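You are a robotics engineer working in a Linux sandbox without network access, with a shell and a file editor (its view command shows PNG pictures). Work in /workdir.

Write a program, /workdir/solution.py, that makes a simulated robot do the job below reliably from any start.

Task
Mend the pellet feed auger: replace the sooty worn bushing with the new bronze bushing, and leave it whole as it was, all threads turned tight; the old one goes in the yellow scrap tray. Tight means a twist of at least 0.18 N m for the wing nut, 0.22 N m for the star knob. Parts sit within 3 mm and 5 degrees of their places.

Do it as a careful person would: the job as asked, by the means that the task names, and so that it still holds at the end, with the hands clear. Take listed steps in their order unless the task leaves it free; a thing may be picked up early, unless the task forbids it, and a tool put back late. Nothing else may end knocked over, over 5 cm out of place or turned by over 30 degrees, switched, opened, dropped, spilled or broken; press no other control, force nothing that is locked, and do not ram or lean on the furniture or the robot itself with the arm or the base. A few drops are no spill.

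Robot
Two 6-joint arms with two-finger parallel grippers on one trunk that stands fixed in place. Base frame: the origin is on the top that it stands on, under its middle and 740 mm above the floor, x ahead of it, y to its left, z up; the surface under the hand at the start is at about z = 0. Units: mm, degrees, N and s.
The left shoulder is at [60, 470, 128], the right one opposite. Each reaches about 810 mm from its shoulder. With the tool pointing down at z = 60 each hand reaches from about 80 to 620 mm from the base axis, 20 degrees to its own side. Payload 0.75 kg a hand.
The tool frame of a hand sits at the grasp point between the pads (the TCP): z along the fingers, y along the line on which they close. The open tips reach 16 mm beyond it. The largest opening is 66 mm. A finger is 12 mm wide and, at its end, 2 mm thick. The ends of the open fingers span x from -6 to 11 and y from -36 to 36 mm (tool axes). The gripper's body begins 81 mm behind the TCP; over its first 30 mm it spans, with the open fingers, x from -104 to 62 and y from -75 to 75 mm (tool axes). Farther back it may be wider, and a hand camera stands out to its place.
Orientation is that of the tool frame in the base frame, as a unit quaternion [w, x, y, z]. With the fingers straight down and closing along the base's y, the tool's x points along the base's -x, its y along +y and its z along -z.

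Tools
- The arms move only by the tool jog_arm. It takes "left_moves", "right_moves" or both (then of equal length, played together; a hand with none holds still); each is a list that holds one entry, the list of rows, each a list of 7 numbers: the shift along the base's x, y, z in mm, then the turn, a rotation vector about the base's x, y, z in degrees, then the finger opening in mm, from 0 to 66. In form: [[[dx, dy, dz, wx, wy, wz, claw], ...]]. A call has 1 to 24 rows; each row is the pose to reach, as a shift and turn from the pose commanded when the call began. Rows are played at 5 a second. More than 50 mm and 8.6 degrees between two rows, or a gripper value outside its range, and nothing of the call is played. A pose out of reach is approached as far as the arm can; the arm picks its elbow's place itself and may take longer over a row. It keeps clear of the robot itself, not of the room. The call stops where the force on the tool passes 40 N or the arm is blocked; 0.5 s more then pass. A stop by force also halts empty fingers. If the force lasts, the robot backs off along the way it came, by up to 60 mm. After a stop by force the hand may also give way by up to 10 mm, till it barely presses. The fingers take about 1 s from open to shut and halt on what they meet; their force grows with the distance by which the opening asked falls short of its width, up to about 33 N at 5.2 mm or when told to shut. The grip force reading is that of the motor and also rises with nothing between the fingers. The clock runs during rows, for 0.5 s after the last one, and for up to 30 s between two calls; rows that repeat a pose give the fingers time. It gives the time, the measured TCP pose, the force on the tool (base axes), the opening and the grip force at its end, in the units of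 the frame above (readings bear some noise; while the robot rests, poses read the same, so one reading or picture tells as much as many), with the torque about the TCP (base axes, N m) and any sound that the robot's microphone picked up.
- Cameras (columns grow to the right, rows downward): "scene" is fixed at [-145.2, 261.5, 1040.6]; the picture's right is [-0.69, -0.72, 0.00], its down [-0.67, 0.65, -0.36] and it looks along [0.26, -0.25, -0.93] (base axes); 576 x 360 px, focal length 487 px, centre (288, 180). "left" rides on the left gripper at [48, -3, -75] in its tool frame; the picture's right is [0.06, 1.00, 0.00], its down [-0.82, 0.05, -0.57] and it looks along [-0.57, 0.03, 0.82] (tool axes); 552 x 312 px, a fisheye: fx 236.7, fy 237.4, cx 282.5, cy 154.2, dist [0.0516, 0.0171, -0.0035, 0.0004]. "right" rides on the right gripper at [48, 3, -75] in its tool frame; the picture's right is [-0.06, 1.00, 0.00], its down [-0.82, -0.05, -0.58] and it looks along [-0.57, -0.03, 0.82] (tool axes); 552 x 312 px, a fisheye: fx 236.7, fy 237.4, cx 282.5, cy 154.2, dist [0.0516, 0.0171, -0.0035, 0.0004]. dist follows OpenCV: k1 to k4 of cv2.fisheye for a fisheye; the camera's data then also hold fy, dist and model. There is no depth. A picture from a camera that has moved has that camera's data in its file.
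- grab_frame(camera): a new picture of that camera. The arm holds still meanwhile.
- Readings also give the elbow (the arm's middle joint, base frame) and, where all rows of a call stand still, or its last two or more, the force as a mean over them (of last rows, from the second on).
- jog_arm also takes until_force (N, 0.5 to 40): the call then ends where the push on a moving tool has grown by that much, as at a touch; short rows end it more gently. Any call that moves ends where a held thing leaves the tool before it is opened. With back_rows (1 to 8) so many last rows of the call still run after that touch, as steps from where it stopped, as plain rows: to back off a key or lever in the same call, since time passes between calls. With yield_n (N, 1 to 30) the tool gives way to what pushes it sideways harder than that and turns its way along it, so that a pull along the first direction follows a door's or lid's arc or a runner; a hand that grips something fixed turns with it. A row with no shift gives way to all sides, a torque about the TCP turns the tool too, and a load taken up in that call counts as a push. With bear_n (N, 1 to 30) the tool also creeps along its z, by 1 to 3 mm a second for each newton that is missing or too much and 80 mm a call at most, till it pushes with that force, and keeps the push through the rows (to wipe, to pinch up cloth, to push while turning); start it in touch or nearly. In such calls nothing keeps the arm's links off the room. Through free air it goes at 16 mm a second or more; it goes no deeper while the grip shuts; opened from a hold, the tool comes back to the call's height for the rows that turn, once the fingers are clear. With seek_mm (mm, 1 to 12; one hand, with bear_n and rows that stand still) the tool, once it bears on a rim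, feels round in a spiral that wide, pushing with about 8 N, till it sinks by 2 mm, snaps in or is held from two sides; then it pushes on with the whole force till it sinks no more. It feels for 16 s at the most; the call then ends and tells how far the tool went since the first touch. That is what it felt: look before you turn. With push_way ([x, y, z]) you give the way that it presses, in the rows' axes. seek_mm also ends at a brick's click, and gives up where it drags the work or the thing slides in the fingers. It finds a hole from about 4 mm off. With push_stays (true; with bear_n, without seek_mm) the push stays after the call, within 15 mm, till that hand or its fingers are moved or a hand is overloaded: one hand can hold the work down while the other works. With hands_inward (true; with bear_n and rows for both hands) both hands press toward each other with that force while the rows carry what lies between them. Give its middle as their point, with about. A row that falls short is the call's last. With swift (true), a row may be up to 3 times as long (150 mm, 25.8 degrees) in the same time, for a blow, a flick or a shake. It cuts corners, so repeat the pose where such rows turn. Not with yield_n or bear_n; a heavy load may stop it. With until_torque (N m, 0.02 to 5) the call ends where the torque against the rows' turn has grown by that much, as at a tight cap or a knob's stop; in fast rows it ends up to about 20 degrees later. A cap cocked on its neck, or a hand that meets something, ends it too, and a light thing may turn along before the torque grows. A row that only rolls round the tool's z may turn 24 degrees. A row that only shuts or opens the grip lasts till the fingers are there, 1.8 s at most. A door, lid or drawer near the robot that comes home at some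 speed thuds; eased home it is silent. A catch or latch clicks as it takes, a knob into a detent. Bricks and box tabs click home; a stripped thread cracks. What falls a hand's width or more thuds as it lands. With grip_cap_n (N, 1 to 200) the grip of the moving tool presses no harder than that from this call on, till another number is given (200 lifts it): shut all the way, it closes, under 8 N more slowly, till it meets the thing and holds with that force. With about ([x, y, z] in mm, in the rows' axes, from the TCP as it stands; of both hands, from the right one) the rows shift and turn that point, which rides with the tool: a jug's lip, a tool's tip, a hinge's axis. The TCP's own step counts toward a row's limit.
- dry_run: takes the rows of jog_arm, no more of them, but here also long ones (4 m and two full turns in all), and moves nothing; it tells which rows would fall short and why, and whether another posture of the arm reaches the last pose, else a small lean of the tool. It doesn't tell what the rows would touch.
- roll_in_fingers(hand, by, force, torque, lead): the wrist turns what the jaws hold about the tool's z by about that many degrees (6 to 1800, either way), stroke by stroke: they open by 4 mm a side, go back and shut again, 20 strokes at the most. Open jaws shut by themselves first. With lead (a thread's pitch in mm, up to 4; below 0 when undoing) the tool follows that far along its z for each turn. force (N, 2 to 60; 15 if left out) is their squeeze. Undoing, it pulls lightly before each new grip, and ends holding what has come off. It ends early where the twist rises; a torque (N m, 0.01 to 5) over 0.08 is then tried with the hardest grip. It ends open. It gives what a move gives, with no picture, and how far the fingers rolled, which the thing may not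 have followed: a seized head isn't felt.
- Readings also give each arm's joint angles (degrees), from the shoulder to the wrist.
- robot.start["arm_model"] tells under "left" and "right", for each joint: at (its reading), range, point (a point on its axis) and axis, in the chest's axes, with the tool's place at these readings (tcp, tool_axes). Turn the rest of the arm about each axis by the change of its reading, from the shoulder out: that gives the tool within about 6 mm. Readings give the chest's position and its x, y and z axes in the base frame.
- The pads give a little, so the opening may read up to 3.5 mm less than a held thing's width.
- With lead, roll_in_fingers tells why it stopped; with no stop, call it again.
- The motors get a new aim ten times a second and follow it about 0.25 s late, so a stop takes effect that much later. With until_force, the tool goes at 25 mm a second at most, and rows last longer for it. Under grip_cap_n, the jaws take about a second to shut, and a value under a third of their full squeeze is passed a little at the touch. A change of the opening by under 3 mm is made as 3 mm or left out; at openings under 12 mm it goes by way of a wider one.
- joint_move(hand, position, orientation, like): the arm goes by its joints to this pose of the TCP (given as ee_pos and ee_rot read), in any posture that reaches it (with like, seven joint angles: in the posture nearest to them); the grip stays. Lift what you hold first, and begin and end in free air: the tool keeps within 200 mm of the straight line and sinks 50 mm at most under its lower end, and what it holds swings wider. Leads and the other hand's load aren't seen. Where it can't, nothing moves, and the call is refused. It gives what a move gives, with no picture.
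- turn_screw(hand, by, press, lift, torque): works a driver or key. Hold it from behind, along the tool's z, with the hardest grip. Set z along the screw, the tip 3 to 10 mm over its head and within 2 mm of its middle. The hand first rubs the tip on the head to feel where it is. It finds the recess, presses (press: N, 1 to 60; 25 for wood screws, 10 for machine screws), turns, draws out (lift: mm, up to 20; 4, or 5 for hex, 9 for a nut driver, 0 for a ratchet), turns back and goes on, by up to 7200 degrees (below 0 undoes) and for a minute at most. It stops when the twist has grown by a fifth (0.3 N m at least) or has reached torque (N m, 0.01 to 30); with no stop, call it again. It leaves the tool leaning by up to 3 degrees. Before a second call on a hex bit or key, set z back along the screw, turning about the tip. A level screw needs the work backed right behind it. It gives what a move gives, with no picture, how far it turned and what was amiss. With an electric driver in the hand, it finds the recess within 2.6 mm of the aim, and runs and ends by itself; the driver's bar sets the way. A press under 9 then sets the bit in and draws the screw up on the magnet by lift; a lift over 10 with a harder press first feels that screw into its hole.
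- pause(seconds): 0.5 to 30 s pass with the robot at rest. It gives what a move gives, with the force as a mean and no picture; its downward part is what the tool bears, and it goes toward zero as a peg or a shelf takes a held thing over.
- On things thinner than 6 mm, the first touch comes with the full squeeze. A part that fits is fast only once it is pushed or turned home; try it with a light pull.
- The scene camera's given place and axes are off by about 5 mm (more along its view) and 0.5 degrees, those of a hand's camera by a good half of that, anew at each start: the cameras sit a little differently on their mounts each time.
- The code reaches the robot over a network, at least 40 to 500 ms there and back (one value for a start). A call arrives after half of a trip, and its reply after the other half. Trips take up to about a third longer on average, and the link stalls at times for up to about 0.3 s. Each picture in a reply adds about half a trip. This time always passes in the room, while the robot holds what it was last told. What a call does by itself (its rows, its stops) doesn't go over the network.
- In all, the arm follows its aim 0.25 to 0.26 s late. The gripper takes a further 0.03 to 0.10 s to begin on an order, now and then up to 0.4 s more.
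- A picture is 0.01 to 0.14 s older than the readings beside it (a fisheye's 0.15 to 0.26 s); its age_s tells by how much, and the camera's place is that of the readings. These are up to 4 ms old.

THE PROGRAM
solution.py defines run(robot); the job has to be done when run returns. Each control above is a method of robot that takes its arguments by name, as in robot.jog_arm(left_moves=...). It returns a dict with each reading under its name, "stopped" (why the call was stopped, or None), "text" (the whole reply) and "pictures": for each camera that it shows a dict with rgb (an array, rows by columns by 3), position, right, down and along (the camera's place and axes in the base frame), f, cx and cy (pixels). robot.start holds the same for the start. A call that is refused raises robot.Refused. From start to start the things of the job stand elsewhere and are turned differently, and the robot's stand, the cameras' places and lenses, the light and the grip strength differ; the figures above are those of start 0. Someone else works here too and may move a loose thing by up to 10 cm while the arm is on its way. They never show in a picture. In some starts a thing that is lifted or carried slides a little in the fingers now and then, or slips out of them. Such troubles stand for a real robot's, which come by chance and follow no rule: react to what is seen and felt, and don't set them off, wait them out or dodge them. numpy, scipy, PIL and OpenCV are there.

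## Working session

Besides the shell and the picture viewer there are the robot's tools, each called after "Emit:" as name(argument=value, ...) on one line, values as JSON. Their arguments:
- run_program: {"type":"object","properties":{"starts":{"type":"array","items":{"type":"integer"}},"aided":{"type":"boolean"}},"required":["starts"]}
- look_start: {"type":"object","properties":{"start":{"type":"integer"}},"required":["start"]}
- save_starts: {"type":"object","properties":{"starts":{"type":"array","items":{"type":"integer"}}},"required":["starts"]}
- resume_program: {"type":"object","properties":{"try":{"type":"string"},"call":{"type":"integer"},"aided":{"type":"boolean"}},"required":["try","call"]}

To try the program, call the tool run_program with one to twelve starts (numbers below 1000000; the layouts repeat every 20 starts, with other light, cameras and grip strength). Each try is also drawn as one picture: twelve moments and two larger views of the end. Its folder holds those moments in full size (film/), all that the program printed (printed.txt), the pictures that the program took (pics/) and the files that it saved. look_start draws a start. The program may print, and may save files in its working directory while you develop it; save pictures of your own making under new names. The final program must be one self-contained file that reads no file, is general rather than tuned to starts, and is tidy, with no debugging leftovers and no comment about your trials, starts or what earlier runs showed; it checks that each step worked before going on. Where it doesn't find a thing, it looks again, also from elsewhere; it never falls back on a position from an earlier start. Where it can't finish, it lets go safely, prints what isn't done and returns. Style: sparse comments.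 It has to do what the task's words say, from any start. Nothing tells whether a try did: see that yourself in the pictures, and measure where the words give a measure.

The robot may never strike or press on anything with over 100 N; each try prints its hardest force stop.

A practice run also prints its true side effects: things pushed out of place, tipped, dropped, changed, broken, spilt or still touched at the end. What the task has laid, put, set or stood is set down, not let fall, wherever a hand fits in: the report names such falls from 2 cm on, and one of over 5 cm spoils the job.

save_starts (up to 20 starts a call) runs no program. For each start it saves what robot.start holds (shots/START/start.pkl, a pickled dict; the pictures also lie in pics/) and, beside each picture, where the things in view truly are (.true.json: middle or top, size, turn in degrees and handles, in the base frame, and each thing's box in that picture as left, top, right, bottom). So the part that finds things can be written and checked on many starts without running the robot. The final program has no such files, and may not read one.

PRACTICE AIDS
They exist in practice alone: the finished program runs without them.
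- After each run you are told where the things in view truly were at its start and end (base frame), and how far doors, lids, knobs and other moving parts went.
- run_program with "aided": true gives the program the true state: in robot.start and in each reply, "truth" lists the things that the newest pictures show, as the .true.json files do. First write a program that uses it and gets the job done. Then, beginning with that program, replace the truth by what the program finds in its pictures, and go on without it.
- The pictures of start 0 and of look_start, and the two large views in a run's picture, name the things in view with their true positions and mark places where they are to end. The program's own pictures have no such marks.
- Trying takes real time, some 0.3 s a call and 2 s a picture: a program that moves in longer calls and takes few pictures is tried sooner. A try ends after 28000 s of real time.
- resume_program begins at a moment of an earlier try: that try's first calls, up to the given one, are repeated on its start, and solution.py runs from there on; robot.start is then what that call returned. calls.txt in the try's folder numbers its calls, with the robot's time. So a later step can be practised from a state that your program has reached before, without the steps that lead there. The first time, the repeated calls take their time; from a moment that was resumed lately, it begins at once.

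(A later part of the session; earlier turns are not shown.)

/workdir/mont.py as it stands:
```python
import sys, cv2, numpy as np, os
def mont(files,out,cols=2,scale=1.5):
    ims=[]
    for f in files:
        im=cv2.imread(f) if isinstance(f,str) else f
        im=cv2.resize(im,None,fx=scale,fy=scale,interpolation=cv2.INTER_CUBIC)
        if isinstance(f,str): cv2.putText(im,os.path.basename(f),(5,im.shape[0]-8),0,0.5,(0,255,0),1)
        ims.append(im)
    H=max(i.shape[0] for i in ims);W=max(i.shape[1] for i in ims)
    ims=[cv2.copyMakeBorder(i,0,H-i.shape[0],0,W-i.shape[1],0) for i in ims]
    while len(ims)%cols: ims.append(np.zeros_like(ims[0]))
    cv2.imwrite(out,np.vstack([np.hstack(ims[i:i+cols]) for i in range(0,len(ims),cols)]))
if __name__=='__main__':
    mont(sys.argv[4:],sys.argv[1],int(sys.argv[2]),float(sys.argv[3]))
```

View /tmp/a.png

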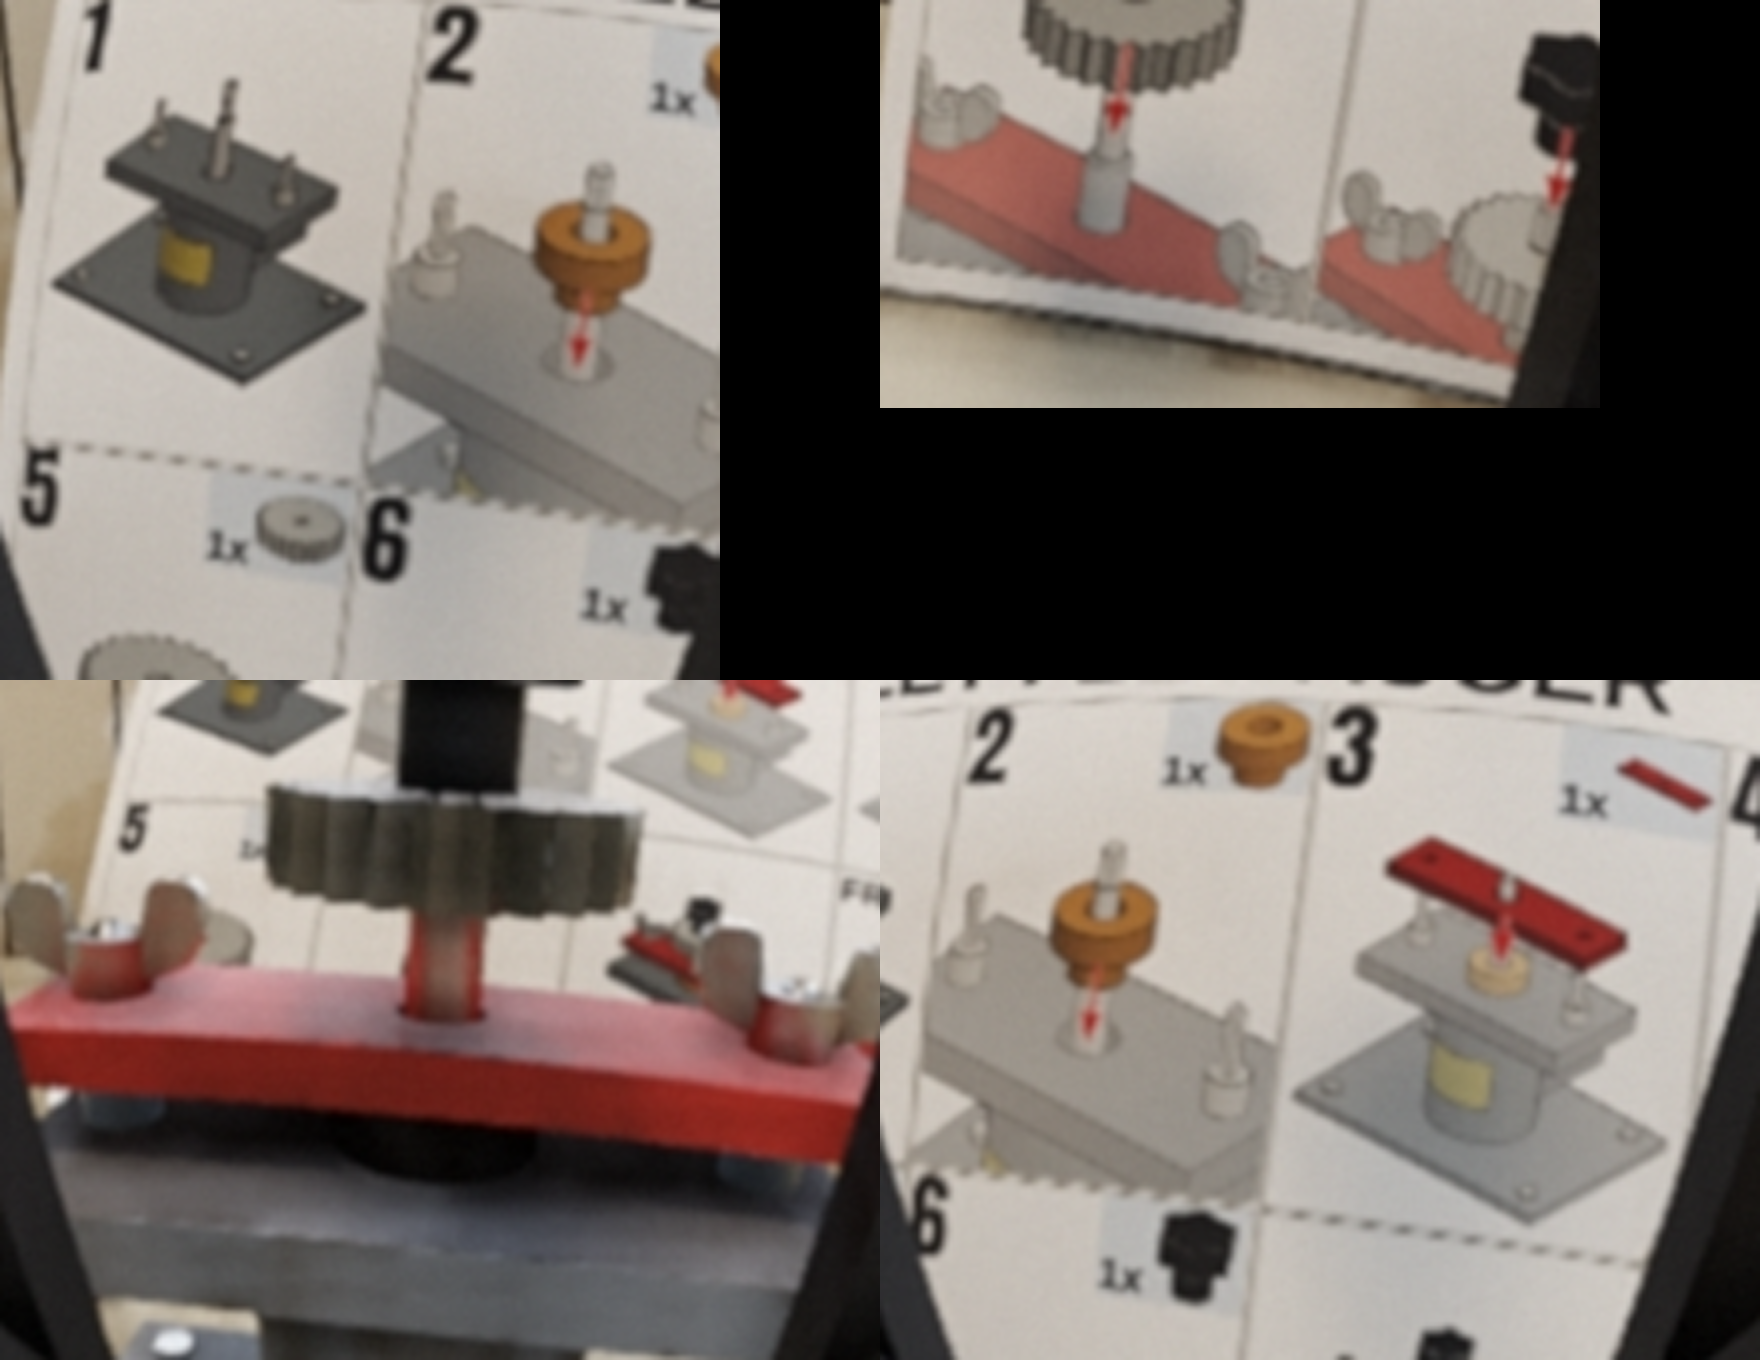

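```bash
cd /workdir; cat > solution.py <<'E'
import numpy as np, time, pickle
from scipy.spatial.transform import Rotation as Rot

def q2R(q): return Rot.from_quat([q[1],q[2],q[3],q[0]]).as_matrix()
DOWN=np.diag([-1.,1,-1])
def Rz(a): return Rot.from_euler('z',a,degrees=True).as_matrix()
def Ry(a): return Rot.from_euler('y',a,degrees=True).as_matrix()

def run(robot):
    s=robot.start
    h='left'
    cp=np.array(s[h+'_ee_pos']); cR=q2R(s[h+'_ee_rot'])
    log=[]
    def go(p,R,op=66,v=30,tag='',hold=0,wv=8):
        nonlocal cp,cR
        d=np.array(p)-cp; w=Rot.from_matrix(R@cR.T).as_rotvec(degrees=True)
        n=int(min(24-hold,max(1,np.ceil(np.linalg.norm(d)/v),np.ceil(np.linalg.norm(w)/wv))))
        rows=[[*(d*min(i+1,n)/n),*(w*min(i+1,n)/n),op] for i in range(n+hold)]
        r=robot.jog_arm(**{h+'_moves':[[[float(x) for x in r_] for r_ in rows]]})
        cp=np.array(p,float);cR=R
        rec(r,tag)
        return r
    def rec(r,tag):
        r={k:v for k,v in r.items() if k not in('pictures','truth')}
        r['cp']=cp.copy();r['cR']=cR.copy();r['tag']=tag
        log.append(r)
    P=np.array([285,110,230.])
    go(P,DOWN,tag='first')
    for k in range(3): rec(robot.pause(seconds=1),'pause')
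    for ax in range(3):
        e=np.eye(3)[ax]
        for t in list(range(1,13))+list(range(11,-13,-1))+list(range(-11,1)):
            go(P+e*t*1.0,DOWN,tag=f'step{ax}')
    rng=np.random.default_rng(0)
    for k in range(40):
        go(P+rng.uniform(-25,25,3),Rot.from_rotvec(rng.uniform(-4,4,3),degrees=True).as_matrix()@DOWN,v=5,wv=1,tag='slow')
    for k in range(20):
        go(P+rng.uniform(-25,25,3),Rot.from_rotvec(rng.uniform(-4,4,3),degrees=True).as_matrix()@DOWN,v=30,tag='fast')
    pickle.dump((s['arm_model'],log),open('log.pkl','wb'))
E
```

```text
(no output)
```

Emit:
run_program(starts=[13])

```text
start 13: the program ran to its end; ended at 282 s after 208 calls; force stops 0; side effects: none; picture: runs/004_start13/film.png
truly, at the start (base frame, mm): new bronze bushing middle [364.0, 222.0, 12.0], turned 61.0 degrees; retainer plate middle [285.0, 110.0, 111.0], turned -90.0 degrees; drive gear middle [285.0, 110.0, 143.0], turned -90.0 degrees; wing nut middle [285.0, 165.0, 126.0], turned -90.0 degrees; wing nut middle [285.0, 55.0, 126.0], turned -90.0 degrees; star knob middle [285.0, 110.0, 164.0], turned -90.0 degrees; yellow scrap tray inside top [280.0, -180.0, 4.0], turned -90.0 degrees; leaflet middle [562.0, 78.0, 133.0], turned -96.0 degrees; yellow scrap tray middle [280.0, -180.0, 13.0], turned -90.0 degrees
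truly, at the end (base frame, mm): new bronze bushing middle [364.0, 222.0, 12.0], turned 61.0 degrees; retainer plate middle [285.0, 110.0, 111.0], turned -90.0 degrees; drive gear middle [285.0, 110.0, 143.0], turned -90.0 degrees; wing nut middle [285.0, 165.0, 126.0], turned -90.0 degrees; wing nut middle [285.0, 55.0, 126.0], turned -90.0 degrees; star knob middle [285.0, 110.0, 164.0], turned -90.0 degrees; yellow scrap tray inside top [280.0, -180.0, 4.0], turned -90.0 degrees; leaflet middle [562.0, 78.0, 133.0], turned -96.0 degrees; yellow scrap tray middle [280.0, -180.0, 13.0], turned -90.0 degrees
```

```bash
cd /workdir; cat > kin.py <<'E'
import numpy as np
from scipy.spatial.transform import Rotation as Rot
def q2R(q): return Rot.from_quat([q[1],q[2],q[3],q[0]]).as_matrix()
class Kin:
    def __init__(s,m,chest=(0,0,128.)):
        s.idx=[i for i in range(7) if np.linalg.norm(m['axis'][i])>0.5]
        s.at=np.array(m['at'])[s.idx]; s.pt=np.array(m['point'])[s.idx]+chest
        ax=np.array(m['axis'])[s.idx]; s.ax=ax/np.linalg.norm(ax,axis=1)[:,None]
        s.p=np.array(m['tcp'])+chest; s.R=Rot.from_matrix(np.array(m['tool_axes']).T).as_matrix()
        s.rng=np.array(m['range'])[s.idx]
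    def fk(s,q,jac=False):
        R=np.eye(3);t=np.zeros(3);A=[];P=[]
        for i in range(6):
            A.append(R@s.ax[i]);P.append(R@s.pt[i]+t)
            Ri=Rot.from_rotvec(s.ax[i]*np.radians(q[i]-s.at[i])).as_matrix()
            t=t+R@(s.pt[i]-Ri@s.pt[i]);R=R@Ri
        p=R@s.p+t;Rt=R@s.R
        if not jac: return p,Rt
        A=np.array(A);P=np.array(P)
        return p,Rt,np.vstack([np.cross(A,p-P).T*np.pi/180,A.T])
    def ik(s,p,R,q):
        q=np.array(q,float)
        for i in range(20):
            pp,RR,J=s.fk(q,True)
            e=np.r_[p-pp,Rot.from_matrix(R@RR.T).as_rotvec(degrees=True)]
            if np.abs(e).max()<1e-4: break
            q+=np.linalg.solve(J,e)
        return q
E
cat > /tmp/a.py <<'E'
import pickle,sys; sys.path.insert(0,'/workdir')
from kin import *
np.set_printoptions(precision=2,suppress=True,linewidth=200)
m,log=pickle.load(open('runs/004_start13/log.pkl','rb'))
K=Kin(m['left'])
for i,r in enumerate(log):
    qr=np.array(r['left_joint angles'])[K.idx]
    p,R=K.fk(qr)
    pr=np.array(r['left_ee_pos']);Rr=q2R(r['left_ee_rot'])
    qa=K.ik(pr,Rr,qr);qc=K.ik(r['cp'],r['cR'],qr)
    if i<8 or (i<150 and i%3==0) or i>=148 and i%2==0: print(r['tag'],r['cp'],'err',pr-r['cp'],'dq',qa-qc,'F',r['left_force'],r['left_torque'], 'fk',np.abs(p-pr).max().round(1))
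E
python3 /tmp/a.py
```

```text
first [285. 110. 230.] err [-4.4  3.1 -1.4] dq [ 0.35 -0.74  1.31 -0.14 -0.12  0.34] F [-5.1, 8.9, -3.7] [0.21, 0.21, 0.0] fk 0.5
pause [285. 110. 230.] err [-3.7  2.4 -0.9] dq [ 0.34 -0.64  1.08 -0.18 -0.15  0.33] F [-5.4, 8.1, -3.3] [0.15, 0.23, -0.04] fk 0.7
pause [285. 110. 230.] err [-3.6  2.2 -0.8] dq [ 0.34 -0.59  0.99 -0.18 -0.11  0.33] F [-4.3, 6.1, -3.1] [0.15, 0.21, -0.04] fk 0.4
pause [285. 110. 230.] err [-3.5  2.  -0.7] dq [ 0.35 -0.55  0.91 -0.18 -0.07  0.33] F [-4.1, 6.6, -1.1] [0.11, 0.16, -0.03] fk 0.4
step0 [286. 110. 230.] err [-4.4  1.6 -0.9] dq [ 0.52 -0.62  1.06 -0.28 -0.2   0.5 ] F [-3.9, 6.4, -1.2] [0.14, 0.18, -0.03] fk 0.5
step0 [287. 110. 230.] err [-3.4  0.3 -1. ] dq [ 0.49 -0.47  0.86 -0.26 -0.41  0.47] F [-5.8, 9.1, -4.8] [-0.27, -0.1, 0.03] fk 0.4
step0 [288. 110. 230.] err [-2.8  0.9 -1.1] dq [ 0.37 -0.52  0.94 -0.26 -0.45  0.36] F [-4.9, 7.8, -4.4] [-0.18, -0.07, 0.0] fk 0.1
step0 [289. 110. 230.] err [-2.7  1.5 -0.7] dq [ 0.32 -0.61  1.   -0.26 -0.42  0.41] F [-5.9, 8.5, -4.6] [-0.21, -0.09, 0.03] fk 0.5
step0 [291. 110. 230.] err [-3.8  0.6 -1.5] dq [ 0.49 -0.47  0.96 -0.22 -0.36  0.59] F [-5.7, 9.2, -5.5] [-0.24, -0.11, -0.01] fk 0.3
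step0 [294. 110. 230.] err [-3.3  0.8 -1.3] dq [ 0.43 -0.57  1.07 -0.26 -0.52  0.53] F [-6.6, 8.2, -4.9] [-0.24, -0.11, 0.05] fk 0.3
step0 [297. 110. 230.] err [-3.6  1.3 -1.2] dq [ 0.43 -0.7   1.24 -0.26 -0.56  0.52] F [-7.0, 9.4, -5.1] [-0.26, -0.12, 0.04] fk 0.4
step0 [294. 110. 230.] err [-0.4  1.4 -1.2] dq [ 0.06 -0.34  0.72 -0.26 -0.41  0.16] F [-0.2, -0.6, 0.6] [-0.26, -0.15, -0.02] fk 0.3
step0 [291. 110. 230.] err [ 0.   0.5 -1.9] dq [ 0.1   0.05  0.3  -0.28 -0.12  0.19] F [2.3, -2.2, 1.9] [0.0, 0.06, -0.01] fk 0.5
step0 [288. 110. 230.] err [ 0.5  0.5 -4.1] dq [ 0.01  0.31  0.35 -0.21 -0.11  0.1 ] F [5.5, -7.5, 4.1] [0.16, 0.13, -0.02] fk 0.4
step0 [285. 110. 230.] err [ 0.8 -0.3 -6. ] dq [ 0.04  0.65  0.23 -0.23 -0.07  0.14] F [6.1, -9.6, 3.5] [0.17, 0.15, 0.0] fk 0.2
step0 [282. 110. 230.] err [ 1.1 -0.3 -8.2] dq [ 0.06  0.8   0.44 -0.35 -0.24  0.15] F [7.6, -11.1, 3.1] [0.15, 0.15, -0.05] fk 0.2
step0 [279. 110. 230.] err [ 1.4  0.5 -7.9] dq [-0.08  0.74  0.47 -0.24 -0.15  0.02] F [8.1, -12.8, 4.6] [0.24, 0.19, -0.05] fk 0.2
step0 [276. 110. 230.] err [ 0.2  0.5 -8.6] dq [ 0.08  0.68  0.7  -0.29 -0.22  0.18] F [4.9, -7.9, 2.1] [0.13, 0.06, -0.06] fk 0.3
step0 [273. 110. 230.] err [ 0.9  0.3 -8.9] dq [ 0.01  0.79  0.61 -0.29 -0.23  0.11] F [7.3, -12.0, 4.5] [0.27, 0.18, 0.02] fk 0.2
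step0 [276. 110. 230.] err [-1.5  0.3 -7.6] dq [ 0.28  0.35  0.96 -0.27 -0.41  0.38] F [-2.0, 2.2, -5.0] [-0.19, -0.12, 0.01] fk 0.1
step0 [279. 110. 230.] err [-2.8  0.5 -6. ] dq [ 0.38 -0.07  1.25 -0.2  -0.63  0.49] F [-2.7, 3.7, -4.2] [-0.2, -0.09, 0.03] fk 0.2
step0 [282. 110. 230.] err [-2.9  0.5 -3. ] dq [ 0.45 -0.4   1.13 -0.32 -0.66  0.54] F [-5.2, 8.2, -4.8] [-0.27, -0.12, 0.03] fk 0.4
step0 [285. 110. 230.] err [-2.1  0.7 -1.2] dq [ 0.31 -0.4   0.79 -0.26 -0.42  0.29] F [-4.1, 5.6, -2.0] [-0.03, -0.01, 0.05] fk 0.2
step1 [285. 113. 230.] err [-1.6 -1.  -3.7] dq [ 0.42  0.19  0.44 -0.34 -0.3   0.51] F [4.1, -6.0, 4.5] [0.23, 0.17, 0.02] fk 0.6
step1 [285. 116. 230.] err [-1.1 -1.5 -6.5] dq [ 0.35  0.65  0.34 -0.23 -0.18  0.45] F [5.6, -9.9, 3.5] [0.21, 0.18, 0.0] fk 0.3
step1 [285. 119. 230.] err [-0.5 -1.3 -8.2] dq [ 0.35  0.87  0.36 -0.42 -0.14  0.45] F [7.4, -11.9, 4.1] [0.22, 0.2, 0.06] fk 0.3
step1 [285. 122. 230.] err [-1.1 -2.2 -7.9] dq [ 0.45  1.01  0.12 -0.32  0.03  0.55] F [6.6, -11.2, 4.0] [0.25, 0.16, 0.05] fk 0.3
step1 [285. 119. 230.] err [-1.1  1.2 -7.1] dq [ 0.16  0.35  0.88 -0.26 -0.17  0.27] F [0.8, -0.2, -2.2] [-0.02, 0.01, -0.03] fk 0.3
step1 [285. 116. 230.] err [-0.8  3.1 -5. ] dq [-0.04 -0.3   1.38 -0.21 -0.53  0.07] F [-2.7, 3.8, -2.5] [0.05, 0.02, -0.01] fk 0.4
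step1 [285. 113. 230.] err [ 0.1  3.2 -1.9] dq [-0.09 -0.53  1.11 -0.32 -0.51  0.  ] F [-4.7, 8.8, -4.4] [-0.21, -0.11, -0.04] fk 0.4
step1 [285. 110. 230.] err [ 0.   2.2 -0.7] dq [ 0.01 -0.47  0.8  -0.35 -0.41  0.1 ] F [-5.8, 9.2, -5.7] [-0.25, -0.17, 0.0] fk 0.3
step1 [285. 107. 230.] err [-0.1  1.6 -1.8] dq [ 0.05 -0.28  0.74 -0.32 -0.39  0.14] F [-4.6, 8.7, -5.1] [-0.24, -0.14, 0.01] fk 0.2
step1 [285. 104. 230.] err [ 0.1  1.7 -1.6] dq [ 0.02 -0.27  0.7  -0.32 -0.35  0.11] F [-5.3, 9.2, -5.7] [-0.21, -0.15, -0.04] fk 0.2
step1 [285. 101. 230.] err [-0.9  2.3 -1.7] dq [ 0.09 -0.5   1.05 -0.32 -0.47  0.18] F [-4.7, 6.7, -2.2] [0.0, -0.01, 0.01] fk 0.3
step1 [285.  98. 230.] err [-0.1  3.2 -1.6] dq [-0.06 -0.58  1.15 -0.32 -0.49  0.14] F [-5.4, 10.5, -5.4] [-0.26, -0.14, -0.05] fk 0.3
step1 [285. 101. 230.] err [ 0.  -0.1 -1.5] dq [ 0.15  0.05  0.22 -0.32 -0.19  0.24] F [0.5, -2.1, 2.0] [0.01, 0.04, -0.04] fk 0.7
step1 [285. 104. 230.] err [-0.8 -1.5 -4.4] dq [ 0.32  0.6  -0.02 -0.26  0.07  0.41] F [3.2, -6.0, 2.2] [0.02, 0.03, 0.02] fk 0.3
step1 [285. 107. 230.] err [-1.6 -2.6 -8.2] dq [ 0.53  1.11 -0.01 -0.36  0.16  0.62] F [6.7, -11.9, 4.1] [0.24, 0.19, 0.05] fk 0.4
step1 [285. 110. 230.] err [-1.1 -2.6 -8.7] dq [ 0.45  1.08  0.13 -0.31 -0.05  0.55] F [7.0, -10.8, 2.2] [0.06, 0.08, 0.01] fk 0.4
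step2 [285. 110. 233.] err [ -1.6  -1.7 -10.9] dq [ 0.48  0.89  0.82 -0.37 -0.46  0.57] F [2.4, -3.9, -4.2] [-0.29, -0.13, 0.0] fk 0.3
step2 [285. 110. 236.] err [ -1.7  -1.2 -11.1] dq [ 0.45  0.77  1.04 -0.37 -0.55  0.54] F [0.3, -0.9, -5.1] [-0.25, -0.14, 0.03] fk 0.3
step2 [285. 110. 239.] err [-1.5 -1.1 -9.7] dq [ 0.39  0.7   0.87 -0.31 -0.41  0.48] F [0.6, 0.4, -4.3] [-0.22, -0.16, -0.02] fk 0.2
step2 [285. 110. 242.] err [-2.  -0.7 -9.2] dq [ 0.42  0.56  0.97 -0.31 -0.38  0.51] F [-1.0, 0.7, -5.4] [-0.25, -0.17, 0.0] fk 0.7
step2 [285. 110. 239.] err [-1.6 -1.1 -5.9] dq [ 0.4   0.57  0.32 -0.29  0.01  0.48] F [2.5, -6.4, 2.5] [0.17, 0.13, 0.06] fk 0.3
step2 [285. 110. 236.] err [-1.2 -1.3 -5. ] dq [ 0.38  0.56  0.16 -0.32  0.02  0.47] F [5.9, -10.3, 5.4] [0.21, 0.18, 0.01] fk 0.8
step2 [285. 110. 233.] err [-1.1 -0.3 -5.6] dq [ 0.28  0.51  0.36 -0.29  0.04  0.26] F [6.4, -9.6, 5.2] [0.26, 0.16, -0.03] fk 0.4
step2 [285. 110. 230.] err [-1.2 -0.4 -6.6] dq [ 0.3   0.51  0.54 -0.29 -0.15  0.28] F [6.2, -10.5, 3.8] [0.22, 0.15, 0.04] fk 0.5
step2 [285. 110. 227.] err [-1.  -0.5 -6.7] dq [ 0.28  0.56  0.49 -0.29 -0.15  0.38] F [6.1, -8.5, 4.3] [0.19, 0.15, -0.06] fk 0.6
step2 [285. 110. 224.] err [-1.1  0.  -6.7] dq [ 0.26  0.47  0.62 -0.29 -0.19  0.36] F [5.8, -9.7, 4.5] [0.24, 0.15, 0.03] fk 0.5
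step2 [285. 110. 221.] err [-0.7 -0.5 -6.9] dq [ 0.24  0.43  0.71 -0.26 -0.5   0.35] F [4.2, -9.9, 4.2] [0.25, 0.16, 0.04] fk 0.3
step2 [285. 110. 218.] err [-0.7 -0.4 -5.6] dq [ 0.23  0.43  0.46 -0.26 -0.25  0.34] F [5.2, -8.0, 3.8] [0.25, 0.12, 0.0] fk 0.3
step2 [285. 110. 221.] err [-1.   0.1 -8.2] dq [ 0.26  0.36  1.07 -0.32 -0.68  0.37] F [-0.2, -0.2, -3.0] [-0.22, -0.14, -0.02] fk 0.4
step2 [285. 110. 224.] err [-1.4  0.7 -8.5] dq [ 0.25  0.3   1.2  -0.29 -0.6   0.35] F [-1.6, 1.8, -4.4] [-0.2, -0.12, 0.0] fk 0.4
step2 [285. 110. 227.] err [-1.3  0.7 -6.9] dq [ 0.25  0.2   1.05 -0.32 -0.5   0.35] F [-3.3, 4.5, -5.1] [-0.26, -0.12, -0.03] fk 0.4
step2 [285. 110. 230.] err [-1.   0.4 -5.8] dq [ 0.23  0.09  0.98 -0.3  -0.59  0.32] F [-3.8, 4.4, -4.7] [-0.26, -0.17, 0.0] fk 0.3
slow [291.85  98.49 207.05] err [-1.75  0.81  2.55] dq [ 0.3  -0.52  0.24 -0.36  0.   -0.01] F [0.1, -1.1, 4.2] [0.23, 0.06, -0.04] fk 0.1
slow [302.87  86.68 241.48] err [-3.57  2.02 -2.98] dq [ 0.38 -0.63  1.52 -0.34 -0.48  0.07] F [-5.5, 9.0, -2.9] [0.25, 0.07, -0.02] fk 0.2
slow [290.77 104.18 254.86] err [-2.17  2.02 -0.16] dq [ 0.16 -0.72  1.12 -0.12 -0.41 -0.04] F [-6.4, 10.2, -6.8] [-0.28, -0.04, -0.01] fk 0.3
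slow [284.29 129.47 251.7 ] err [-0.99 -1.77 -6.7 ] dq [ 0.4   0.79  0.2  -0.3   0.04  0.29] F [6.7, -9.9, 1.9] [-0.16, -0.19, -0.01] fk 0.3
slow [264.2  126.63 244.35] err [ 0.1  -2.73 -7.55] dq [ 0.35  1.22 -0.19 -0.3   0.16  0.5 ] F [6.7, -11.5, 4.3] [0.22, 0.01, 0.06] fk 0.6
slow [280.23  94.93 209.54] err [-1.83 -1.53 -4.14] dq [ 0.47  0.54  0.01 -0.35  0.1   0.01] F [3.7, -7.1, 3.6] [0.26, 0.1, -0.02] fk 0.4
slow [282.02 132.73 229.99] err [-3.22  0.17 -1.69] dq [ 0.36 -0.47  0.96  0.01 -0.59  0.29] F [-5.9, 8.2, -5.7] [-0.28, -0.07, 0.0] fk 0.3
slow [280.73 121.72 240.56] err [ 1.27 -0.72 -7.36] dq [-0.19  0.88  0.19  0.2  -0.07 -0.13] F [7.5, -11.4, 4.4] [0.16, 0.2, 0.0] fk 0.2
slow [267.44 133.63 249.5 ] err [ -0.04  -0.83 -10.3 ] dq [ 0.09  0.84  0.88 -0.04 -0.46  0.3 ] F [2.5, -4.3, -3.4] [-0.28, -0.09, -0.03] fk 0.6
slow [262.03 121.6  235.72] err [ 1.47  0.6  -7.12] dq [-0.05  0.58  0.56 -0.35 -0.29  0.44] F [5.7, -10.6, 4.5] [0.08, 0.0, 0.02] fk 0.1
slow [277.22 106.51 253.3 ] err [ 1.08 -2.01 -4.8 ] dq [-0.03  0.56  0.13  0.09 -0.42  0.  ] F [5.2, -6.3, 3.5] [-0.17, 0.01, -0.05] fk 0.3
slow [300.49 113.02 219.42] err [ 1.01 -4.22 -8.62] dq [ 0.35  1.25 -0.18 -0.31 -0.46  0.33] F [8.0, -11.9, 2.1] [-0.23, -0.25, 0.02] fk 0.4
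slow [280.33 130.5  207.15] err [ 0.47  0.6  -7.85] dq [-0.11  0.89  0.31  0.02  0.08 -0.1 ] F [7.8, -11.9, 1.8] [0.2, 0.22, 0.0] fk 0.4
slow [307.19  91.34 248.24] err [-1.99  1.86 -2.24] dq [ 0.28 -0.62  1.35 -0.45 -0.64  0.31] F [-7.4, 9.9, -5.3] [-0.21, -0.21, 0.04] fk 0.3
slow [304.07 110.54 222.21] err [-1.77  2.46 -1.91] dq [ 0.01 -0.74  1.45  0.03 -0.77  0.19] F [-5.7, 9.8, -4.8] [-0.27, -0.06, -0.03] fk 0.2
slow [303.04  97.36 212.06] err [0.76 2.74 0.74] dq [-0.23 -0.13  0.06 -0.11  0.43  0.25] F [-2.8, 5.2, -0.3] [0.28, 0.08, 0.02] fk 0.4
slow [286.17  89.45 254.1 ] err [-0.17  1.65 -1.8 ] dq [-0.06 -0.26  0.73 -0.06 -0.26 -0.39] F [-5.7, 10.2, -6.7] [-0.28, -0.05, -0.08] fk 0.4
slow [288.88 115.11 253.12] err [  0.82  -0.71 -11.72] dq [ 0.01  0.98  0.86 -0.1  -0.42  0.19] F [4.4, -4.1, -1.4] [-0.12, -0.02, 0.01] fk 0.4
slow [303.68 108.62 250.63] err [-3.18  1.28 -1.93] dq [ 0.38 -0.91  1.75 -0.3  -1.    0.29] F [-6.3, 10.5, -6.2] [-0.18, -0.18, 0.05] fk 0.4
slow [293.69 100.9  240.54] err [ 0.01 -2.   -9.94] dq [ 0.3   1.18  0.18 -0.36 -0.    0.  ] F [7.2, -13.1, 4.8] [0.24, 0.11, -0.01] fk 0.5
fast [269.15 133.15 245.05] err [ -3.25  -1.65 -12.05] dq [ 0.7   0.65  1.45 -0.36 -0.84  1.06] F [1.4, -2.7, -5.2] [-0.17, -0.2, 0.07] fk 0.1
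fast [309.7  124.06 229.28] err [-1.7   1.24 -2.38] dq [ 0.35 -0.67  1.39 -0.58 -1.    0.47] F [-6.5, 8.2, -4.6] [-0.15, -0.14, 0.06] fk 0.2
fast [278.12 105.87 232.07] err [-1.92 -3.37 -9.47] dq [ 0.42  1.33 -0.07  0.08  0.18  0.05] F [7.1, -12.1, 3.4] [0.12, 0.12, -0.05] fk 0.3
fast [302.19 106.21 253.98] err [-3.09 -0.11 -3.78] dq [ 0.31 -0.54  1.56  0.11 -0.97  0.4 ] F [-6.9, 9.7, -6.6] [-0.22, -0.01, -0.05] fk 0.5
fast [288.53  89.69 224.57] err [ 1.47 -2.39 -8.37] dq [ 0.17  1.52 -0.66 -0.37  0.5   0.6 ] F [8.1, -12.8, 4.5] [0.24, 0.05, -0.02] fk 0.4
fast [304.84 114.17 207.01] err [-2.04  1.53 -3.51] dq [ 0.19  0.02  0.66 -0.17  0.06  0.21] F [-0.8, -0.4, -1.4] [0.15, 0.19, 0.02] fk 0.3
fast [297.65 106.96 234.42] err [-3.25  2.84 -2.82] dq [ 0.48 -0.6   1.37 -0.74 -0.33  0.67] F [-6.2, 9.2, -4.7] [0.28, 0.13, 0.0] fk 0.6
fast [294.81 101.4  213.77] err [-1.41  4.8  -2.97] dq [-0.25 -0.69  1.57  0.17 -0.4  -0.24] F [-4.6, 7.9, -2.2] [0.18, 0.24, -0.02] fk 0.1
fast [299.46 112.84 216.12] err [ 0.64 -1.34 -9.72] dq [ 0.01  0.88  0.6   0.04 -0.64  0.2 ] F [7.5, -12.0, 3.4] [0.1, 0.17, 0.07] fk 0.4
fast [279.71 134.6  251.19] err [ 0.49 -2.8  -9.59] dq [ 0.3   0.74  0.84 -0.27 -1.03  0.04] F [6.2, -10.0, 3.0] [-0.18, -0.25, 0.0] fk 0.5
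```

```bash
cd /workdir; cat kin.py > solution.py; cat >> solution.py <<'E'
import pickle
DOWN=np.diag([-1.,1,-1])
def Rz(a): return Rot.from_euler('z',a,degrees=True).as_matrix()
def Ry(a): return Rot.from_euler('y',a,degrees=True).as_matrix()
def Rx(a): return Rot.from_euler('x',a,degrees=True).as_matrix()

def run(robot):
    s=robot.start
    T={t['name']:t for t in s['truth']}
    c=np.array(T['star knob']['centre']);c[2]=0
    h='left'
    K=Kin(s['arm_model'][h])
    cp=np.array(s[h+'_ee_pos']); cR=q2R(s[h+'_ee_rot'])
    log=[]; last=s
    def go(p,R,op=66,v=30,wv=8):
        nonlocal cp,cR,last
        d=np.array(p)-cp; w=Rot.from_matrix(R@cR.T).as_rotvec(degrees=True)
        n=int(min(22,max(1,np.ceil(np.linalg.norm(d)/v),np.ceil(np.linalg.norm(w)/wv))))
        rows=[[*(d*min(i+1,n)/n),*(w*min(i+1,n)/n),op] for i in range(n+2)]
        r=robot.jog_arm(**{h+'_moves':[[[float(x) for x in r_] for r_ in rows]]})
        cp=np.array(p,float);cR=R
        if np.linalg.norm(cp-r[h+'_ee_pos'])>20:
            print('short',p,r[h+'_ee_pos'],r['text'][-300:]); cp=np.array(r[h+'_ee_pos']);cR=q2R(r[h+'_ee_rot'])
        last=r
    def pic():
        r=robot.grab_frame(camera=h)
        log.append(dict(pic=r['pictures'][h],read={k:v for k,v in last.items() if k not in('pictures','truth')}))
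    go(c+[0,0,300],DOWN);pic()
    for yaw in (0,45,90,45,0,-45,-90,-135,-180,-135,-90,-45):
        go(c+Rz(yaw)@[-25,0,215],Rz(yaw)@DOWN);pic()
    rng=np.random.default_rng(1)
    for k in range(24):
        a=rng.uniform(0,2*np.pi); r=rng.uniform(40,170)
        d=np.array([-abs(r*np.cos(a))+20,abs(r*np.sin(a))-20,0])
        yaw=np.degrees(np.arctan2(-d[1],-d[0]))+rng.uniform(-25,25)
        yaw=np.clip(yaw,-120,40)
        go(c+d+[0,0,rng.uniform(215,260)],Rz(yaw)@Ry(rng.uniform(-5,15))@Rx(rng.uniform(-10,10))@DOWN);pic()
    go(c+[-150,100,220],DOWN)
    for yaw,d,z in ((0,110,140),(0,110,90),(-45,150,90),(-45,150,40),(-90,170,40),(-90,170,120)):
        go(c+Rz(yaw)@[-d,0,z],Rz(yaw)@DOWN);pic()
    go(c+[-150,150,120],DOWN)
    for op in (66,54,42,34,20,10,0):
        go(c+[-150,150,60],Ry(30)@DOWN,op); go(cp,cR,op); pic()
    pickle.dump((s['arm_model'],c,log),open('log.pkl','wb'))
E
```

```text
(no output)
```

Emit:
run_program(starts=[3,19], aided=true)

```text
start 3: the program ran to its end; ended at 119 s after 109 calls; force stops 0; side effects: none; picture: runs/005_start3/film.png
truly, at the start (base frame, mm): new bronze bushing middle [182.0, 14.0, 12.0], turned 159.0 degrees; retainer plate middle [285.0, 110.0, 111.0], turned -90.0 degrees; drive gear middle [285.0, 110.0, 143.0], turned -90.0 degrees; wing nut middle [285.0, 165.0, 126.0], turned -90.0 degrees; wing nut middle [285.0, 55.0, 126.0], turned -90.0 degrees; star knob middle [285.0, 110.0, 164.0], turned -90.0 degrees; sooty worn bushing middle [285.0, 110.0, 94.0], turned -90.0 degrees; yellow scrap tray inside top [280.0, -180.0, 4.0], turned -90.0 degrees; yellow scrap tray middle [280.0, -180.0, 13.0], turned -90.0 degrees; leaflet middle [567.0, 61.0, 133.0], turned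 -80.0 degrees
truly, at the end (base frame, mm): new bronze bushing middle [182.0, 14.0, 12.0], turned 159.0 degrees; retainer plate middle [285.0, 110.0, 111.0], turned -90.0 degrees; drive gear middle [285.0, 110.0, 143.0], turned -90.0 degrees; wing nut middle [285.0, 165.0, 126.0], turned -90.0 degrees; wing nut middle [285.0, 55.0, 126.0], turned -90.0 degrees; star knob middle [285.0, 110.0, 164.0], turned -90.0 degrees; sooty worn bushing middle [285.0, 110.0, 94.0], turned -90.0 degrees; yellow scrap tray inside top [280.0, -180.0, 4.0], turned -90.0 degrees; yellow scrap tray middle [280.0, -180.0, 13.0], turned -90.0 degrees; leaflet middle [567.0, 61.0, 133.0], turned -80.0 degrees

start 19: the program ran to its end; ended at 156 s after 109 calls; force stops 0; side effects: none; picture: runs/005_start19/film.png
truly, at the start (base frame, mm): new bronze bushing middle [297.0, 37.0, 12.0], turned -171.0 degrees; retainer plate middle [185.0, 110.0, 111.0], turned -90.0 degrees; drive gear middle [185.0, 110.0, 143.0], turned -90.0 degrees; wing nut middle [185.0, 165.0, 126.0], turned -90.0 degrees; wing nut middle [185.0, 55.0, 126.0], turned -90.0 degrees; star knob middle [185.0, 110.0, 164.0], turned -90.0 degrees; yellow scrap tray inside top [180.0, -180.0, 4.0], turned -90.0 degrees; leaflet middle [469.0, 21.0, 133.0], turned -101.0 degrees; yellow scrap tray middle [180.0, -180.0, 13.0], turned -90.0 degrees
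truly, at the end (base frame, mm): new bronze bushing middle [297.0, 37.0, 12.0], turned -171.0 degrees; retainer plate middle [185.0, 110.0, 111.0], turned -90.0 degrees; drive gear middle [185.0, 110.0, 143.0], turned -90.0 degrees; wing nut middle [185.0, 165.0, 126.0], turned -90.0 degrees; wing nut middle [185.0, 55.0, 126.0], turned -90.0 degrees; star knob middle [185.0, 110.0, 164.0], turned -90.0 degrees; yellow scrap tray inside top [180.0, -180.0, 4.0], turned -90.0 degrees; yellow scrap tray middle [180.0, -180.0, 13.0], turned -90.0 degrees
1.0]]
short [ 66.51379287 114.89666359 249.16708252] [142.1, 132.4, 233.2] ight_opening: 66.0
right_grip_force: 0.0
right_joint angles: [0.1, -19.0, 0.0, 90.7, -0.1, 109.0, 0.2]
right_elbow: [19.2, -469.7, 431.3]
left joints allow a turn about the tool's z of: [210.0, -130.0]
chest position: [0.1, -0.0, 128.1]
chest axes: [[1.0, 0.0, 0.0], [0.0, 1.0, 0.0], [0.0, 0.0, 1.0]]
short [ 35. 210. 220.] [107.0, 194.7, 230.3] ight_opening: 66.0
right_grip_force: 0.2
right_joint angles: [0.1, -19.0, 0.0, 90.7, -0.1, 109.0, 0.2]
right_elbow: [19.2, -469.7, 431.3]
left joints allow a turn about the tool's z of: [190.0, -150.0]
chest position: [0.1, -0.0, 128.1]
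chest axes: [[1.0, 0.0, 0.0], [0.0, 1.0, 0.0], [0.0, 0.0, 1.0]]
short [ 75. 110. 140.] [107.0, 194.7, 230.3] ight_opening: 66.0
right_grip_force: 0.0
right_joint angles: [0.1, -19.0, 0.0, 90.7, -0.1, 109.0, 0.2]
right_elbow: [19.2, -469.7, 431.3]
left joints allow a turn about the tool's z of: [190.0, -150.0]
chest position: [0.1, -0.0, 128.1]
chest axes: [[1.0, 0.0, 0.0], [0.0, 1.0, 0.0], [0.0, 0.0, 1.0]]
short [ 75. 110.  90.] [107.0, 194.9, 230.2] ight_opening: 66.0
right_grip_force: 0.1
right_joint angles: [0.1, -19.0, 0.0, 90.7, -0.1, 109.0, 0.2]
right_elbow: [19.2, -469.7, 431.3]
left joints allow a turn about the tool's z of: [190.0, -150.0]
chest position: [0.1, -0.0, 128.1]
chest axes: [[1.0, 0.0, 0.0], [0.0, 1.0, 0.0], [0.0, 0.0, 1.0]]
short [ 78.93398282 216.06601718  90.        ] [106.9, 195.0, 230.2] ight_opening: 66.0
right_grip_force: 0.1
right_joint angles: [0.1, -19.0, 0.0, 90.7, -0.1, 109.0, 0.2]
right_elbow: [19.2, -469.7, 431.3]
left joints allow a turn about the tool's z of: [190.0, -150.0]
chest position: [0.1, -0.0, 128.1]
chest axes: [[1.0, 0.0, 0.0], [0.0, 1.0, 0.0], [0.0, 0.0, 1.0]]
short [ 78.93398282 216.06601718  40.        ] [106.9, 195.0, 229.8] 
right_opening: 66.0
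right_grip_force: 0.1
right_joint angles: [0.1, -19.0, 0.0, 90.7, -0.1, 109.0, 0.2]
right_elbow: [19.2, -469.7, 431.3]
left joints allow a turn about the tool's z of: [0.0, -150.0]
chest position: [0.1, -0.0, 128.1]
chest axes: [[1.0, 0.0, 0.0], [0.0, 1.0, 0.0], [0.0, 0.0, 1.0]]
short [ 35. 260. 120.] [108.2, 272.2, 122.6] ight_opening: 66.0
right_grip_force: 0.0
right_joint angles: [0.1, -18.9, 0.0, 90.7, -0.1, 109.0, 0.2]
right_elbow: [19.2, -469.7, 431.3]
left joints allow a turn about the tool's z of: [200.0, -140.0]
chest position: [0.1, -0.0, 128.1]
chest axes: [[1.0, 0.0, 0.0], [0.0, 1.0, 0.0], [0.0, 0.0, 1.0]]
```

```bash
cd /workdir; cat > /tmp/a.py <<'E'
import pickle,sys; sys.path.insert(0,'/workdir')
from kin import *
from mont import mont
m,c,log=pickle.load(open('runs/005_start19/log.pkl','rb'))
for i,l in enumerate(log):
    r=l['read']
    ex=[x for x in r['text'].split('\n') if not x.startswith(('left_','right_','chest','clock','left joints'))]
    if ex: print(i,r['left_ee_pos'],r['left_joint angles'],r['stopped'],ex)
m,c,log=pickle.load(open('runs/005_start3/log.pkl','rb'))
mont([log[i]['pic']['rgb'][:,:,::-1].copy() for i in (2,3,7,8,9,14,20,25,37,38,39,40,41,42,44,46,47,49)],'/tmp/a.png',3,1.1)
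E
python3 /tmp/a.py
```

```text
13 [140.7, 123.2, 217.4] [76.6, -0.1, 0.0, 92.2, 0.5, 88.8, 37.9] None ["left hand out of reach, approached as far as the arm can: row 2 (row 2: the arm would meet the robot's body; short by 24.0 mm and 6.0 degrees)"]
17 [164.2, 155.9, 235.3] [76.6, -2.5, 0.0, 92.1, -8.2, 95.3, 11.6] None ["left hand out of reach, approached as far as the arm can: row 2 (row 2: the arm would meet the robot's body; short by 4.0 mm and 2.0 degrees)"]
19 [124.6, 101.8, 229.5] [76.5, 9.2, 0.0, 78.9, 6.7, 101.5, 88.1] None ["left hand out of reach, approached as far as the arm can: row 3 (row 3: the arm would meet the robot's body; short by 6.0 mm and 3.0 degrees)"]
21 [133.4, 162.9, 245.9] [76.7, -4.6, 0.0, 92.2, -0.2, 98.0, 52.3] None ["left hand out of reach, approached as far as the arm can: row 3 (row 3: the arm would meet the robot's body; short by 16.0 mm and 7.0 degrees)"]
25 [134.4, 158.5, 223.4] [76.8, -1.1, 0.0, 92.8, -0.4, 98.0, 41.0] None ["left hand out of reach, approached as far as the arm can: row 6 (row 6: the arm would meet the robot's body; short by 10.0 mm and 4.0 degrees)"]
31 [132.4, 139.2, 229.5] [76.6, -3.6, 0.0, 94.0, 1.7, 90.2, 63.2] None ["left hand out of reach, approached as far as the arm can: row 4 (row 4: the arm would meet the robot's body; short by 7.0 mm and 3.0 degrees)"]
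33 [122.4, 154.9, 231.0] [76.6, -4.1, 0.0, 94.4, 3.6, 94.6, 28.5] None ["left hand out of reach, approached as far as the arm can: row 8 (row 8: the arm would meet the robot's body; short by 13.0 mm and 9.0 degrees)"]
35 [142.1, 132.4, 233.2] [76.6, -0.7, 0.0, 89.9, -0.4, 93.2, 37.0] None ["left hand out of reach, approached as far as the arm can: row 2 (row 2: the arm would meet the robot's body; short by 11.0 mm and 7.0 degrees)"]
37 [107.0, 194.7, 230.3] [76.8, -15.3, 0.0, 106.0, 5.0, 89.2, 21.6] None ["left hand out of reach, approached as far as the arm can: row 1 (row 1: the arm would meet the robot's body; short by 18.0 mm and 8.0 degrees)"]
38 [107.0, 194.9, 230.2] [76.8, -15.3, 0.0, 106.0, 5.0, 89.2, 21.6] None ["left hand out of reach, approached as far as the arm can: row 1 (row 1: the arm would meet the robot's body; short by 24.0 mm and 8.0 degrees)"]
39 [106.9, 195.0, 230.2] [76.8, -15.3, 0.0, 106.1, 5.0, 89.2, 21.6] None ["left hand out of reach, approached as far as the arm can: row 1 (row 1: the arm would meet the robot's body; short by 29.0 mm and 2.0 degrees)"]
40 [106.9, 195.0, 229.8] [76.8, -15.4, 0.0, 106.2, 4.9, 89.1, 21.6] None ["left hand out of reach, approached as far as the arm can: row 1 (row 1: the arm would meet the robot's body; short by 26.0 mm and 2.0 degrees)"]
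```

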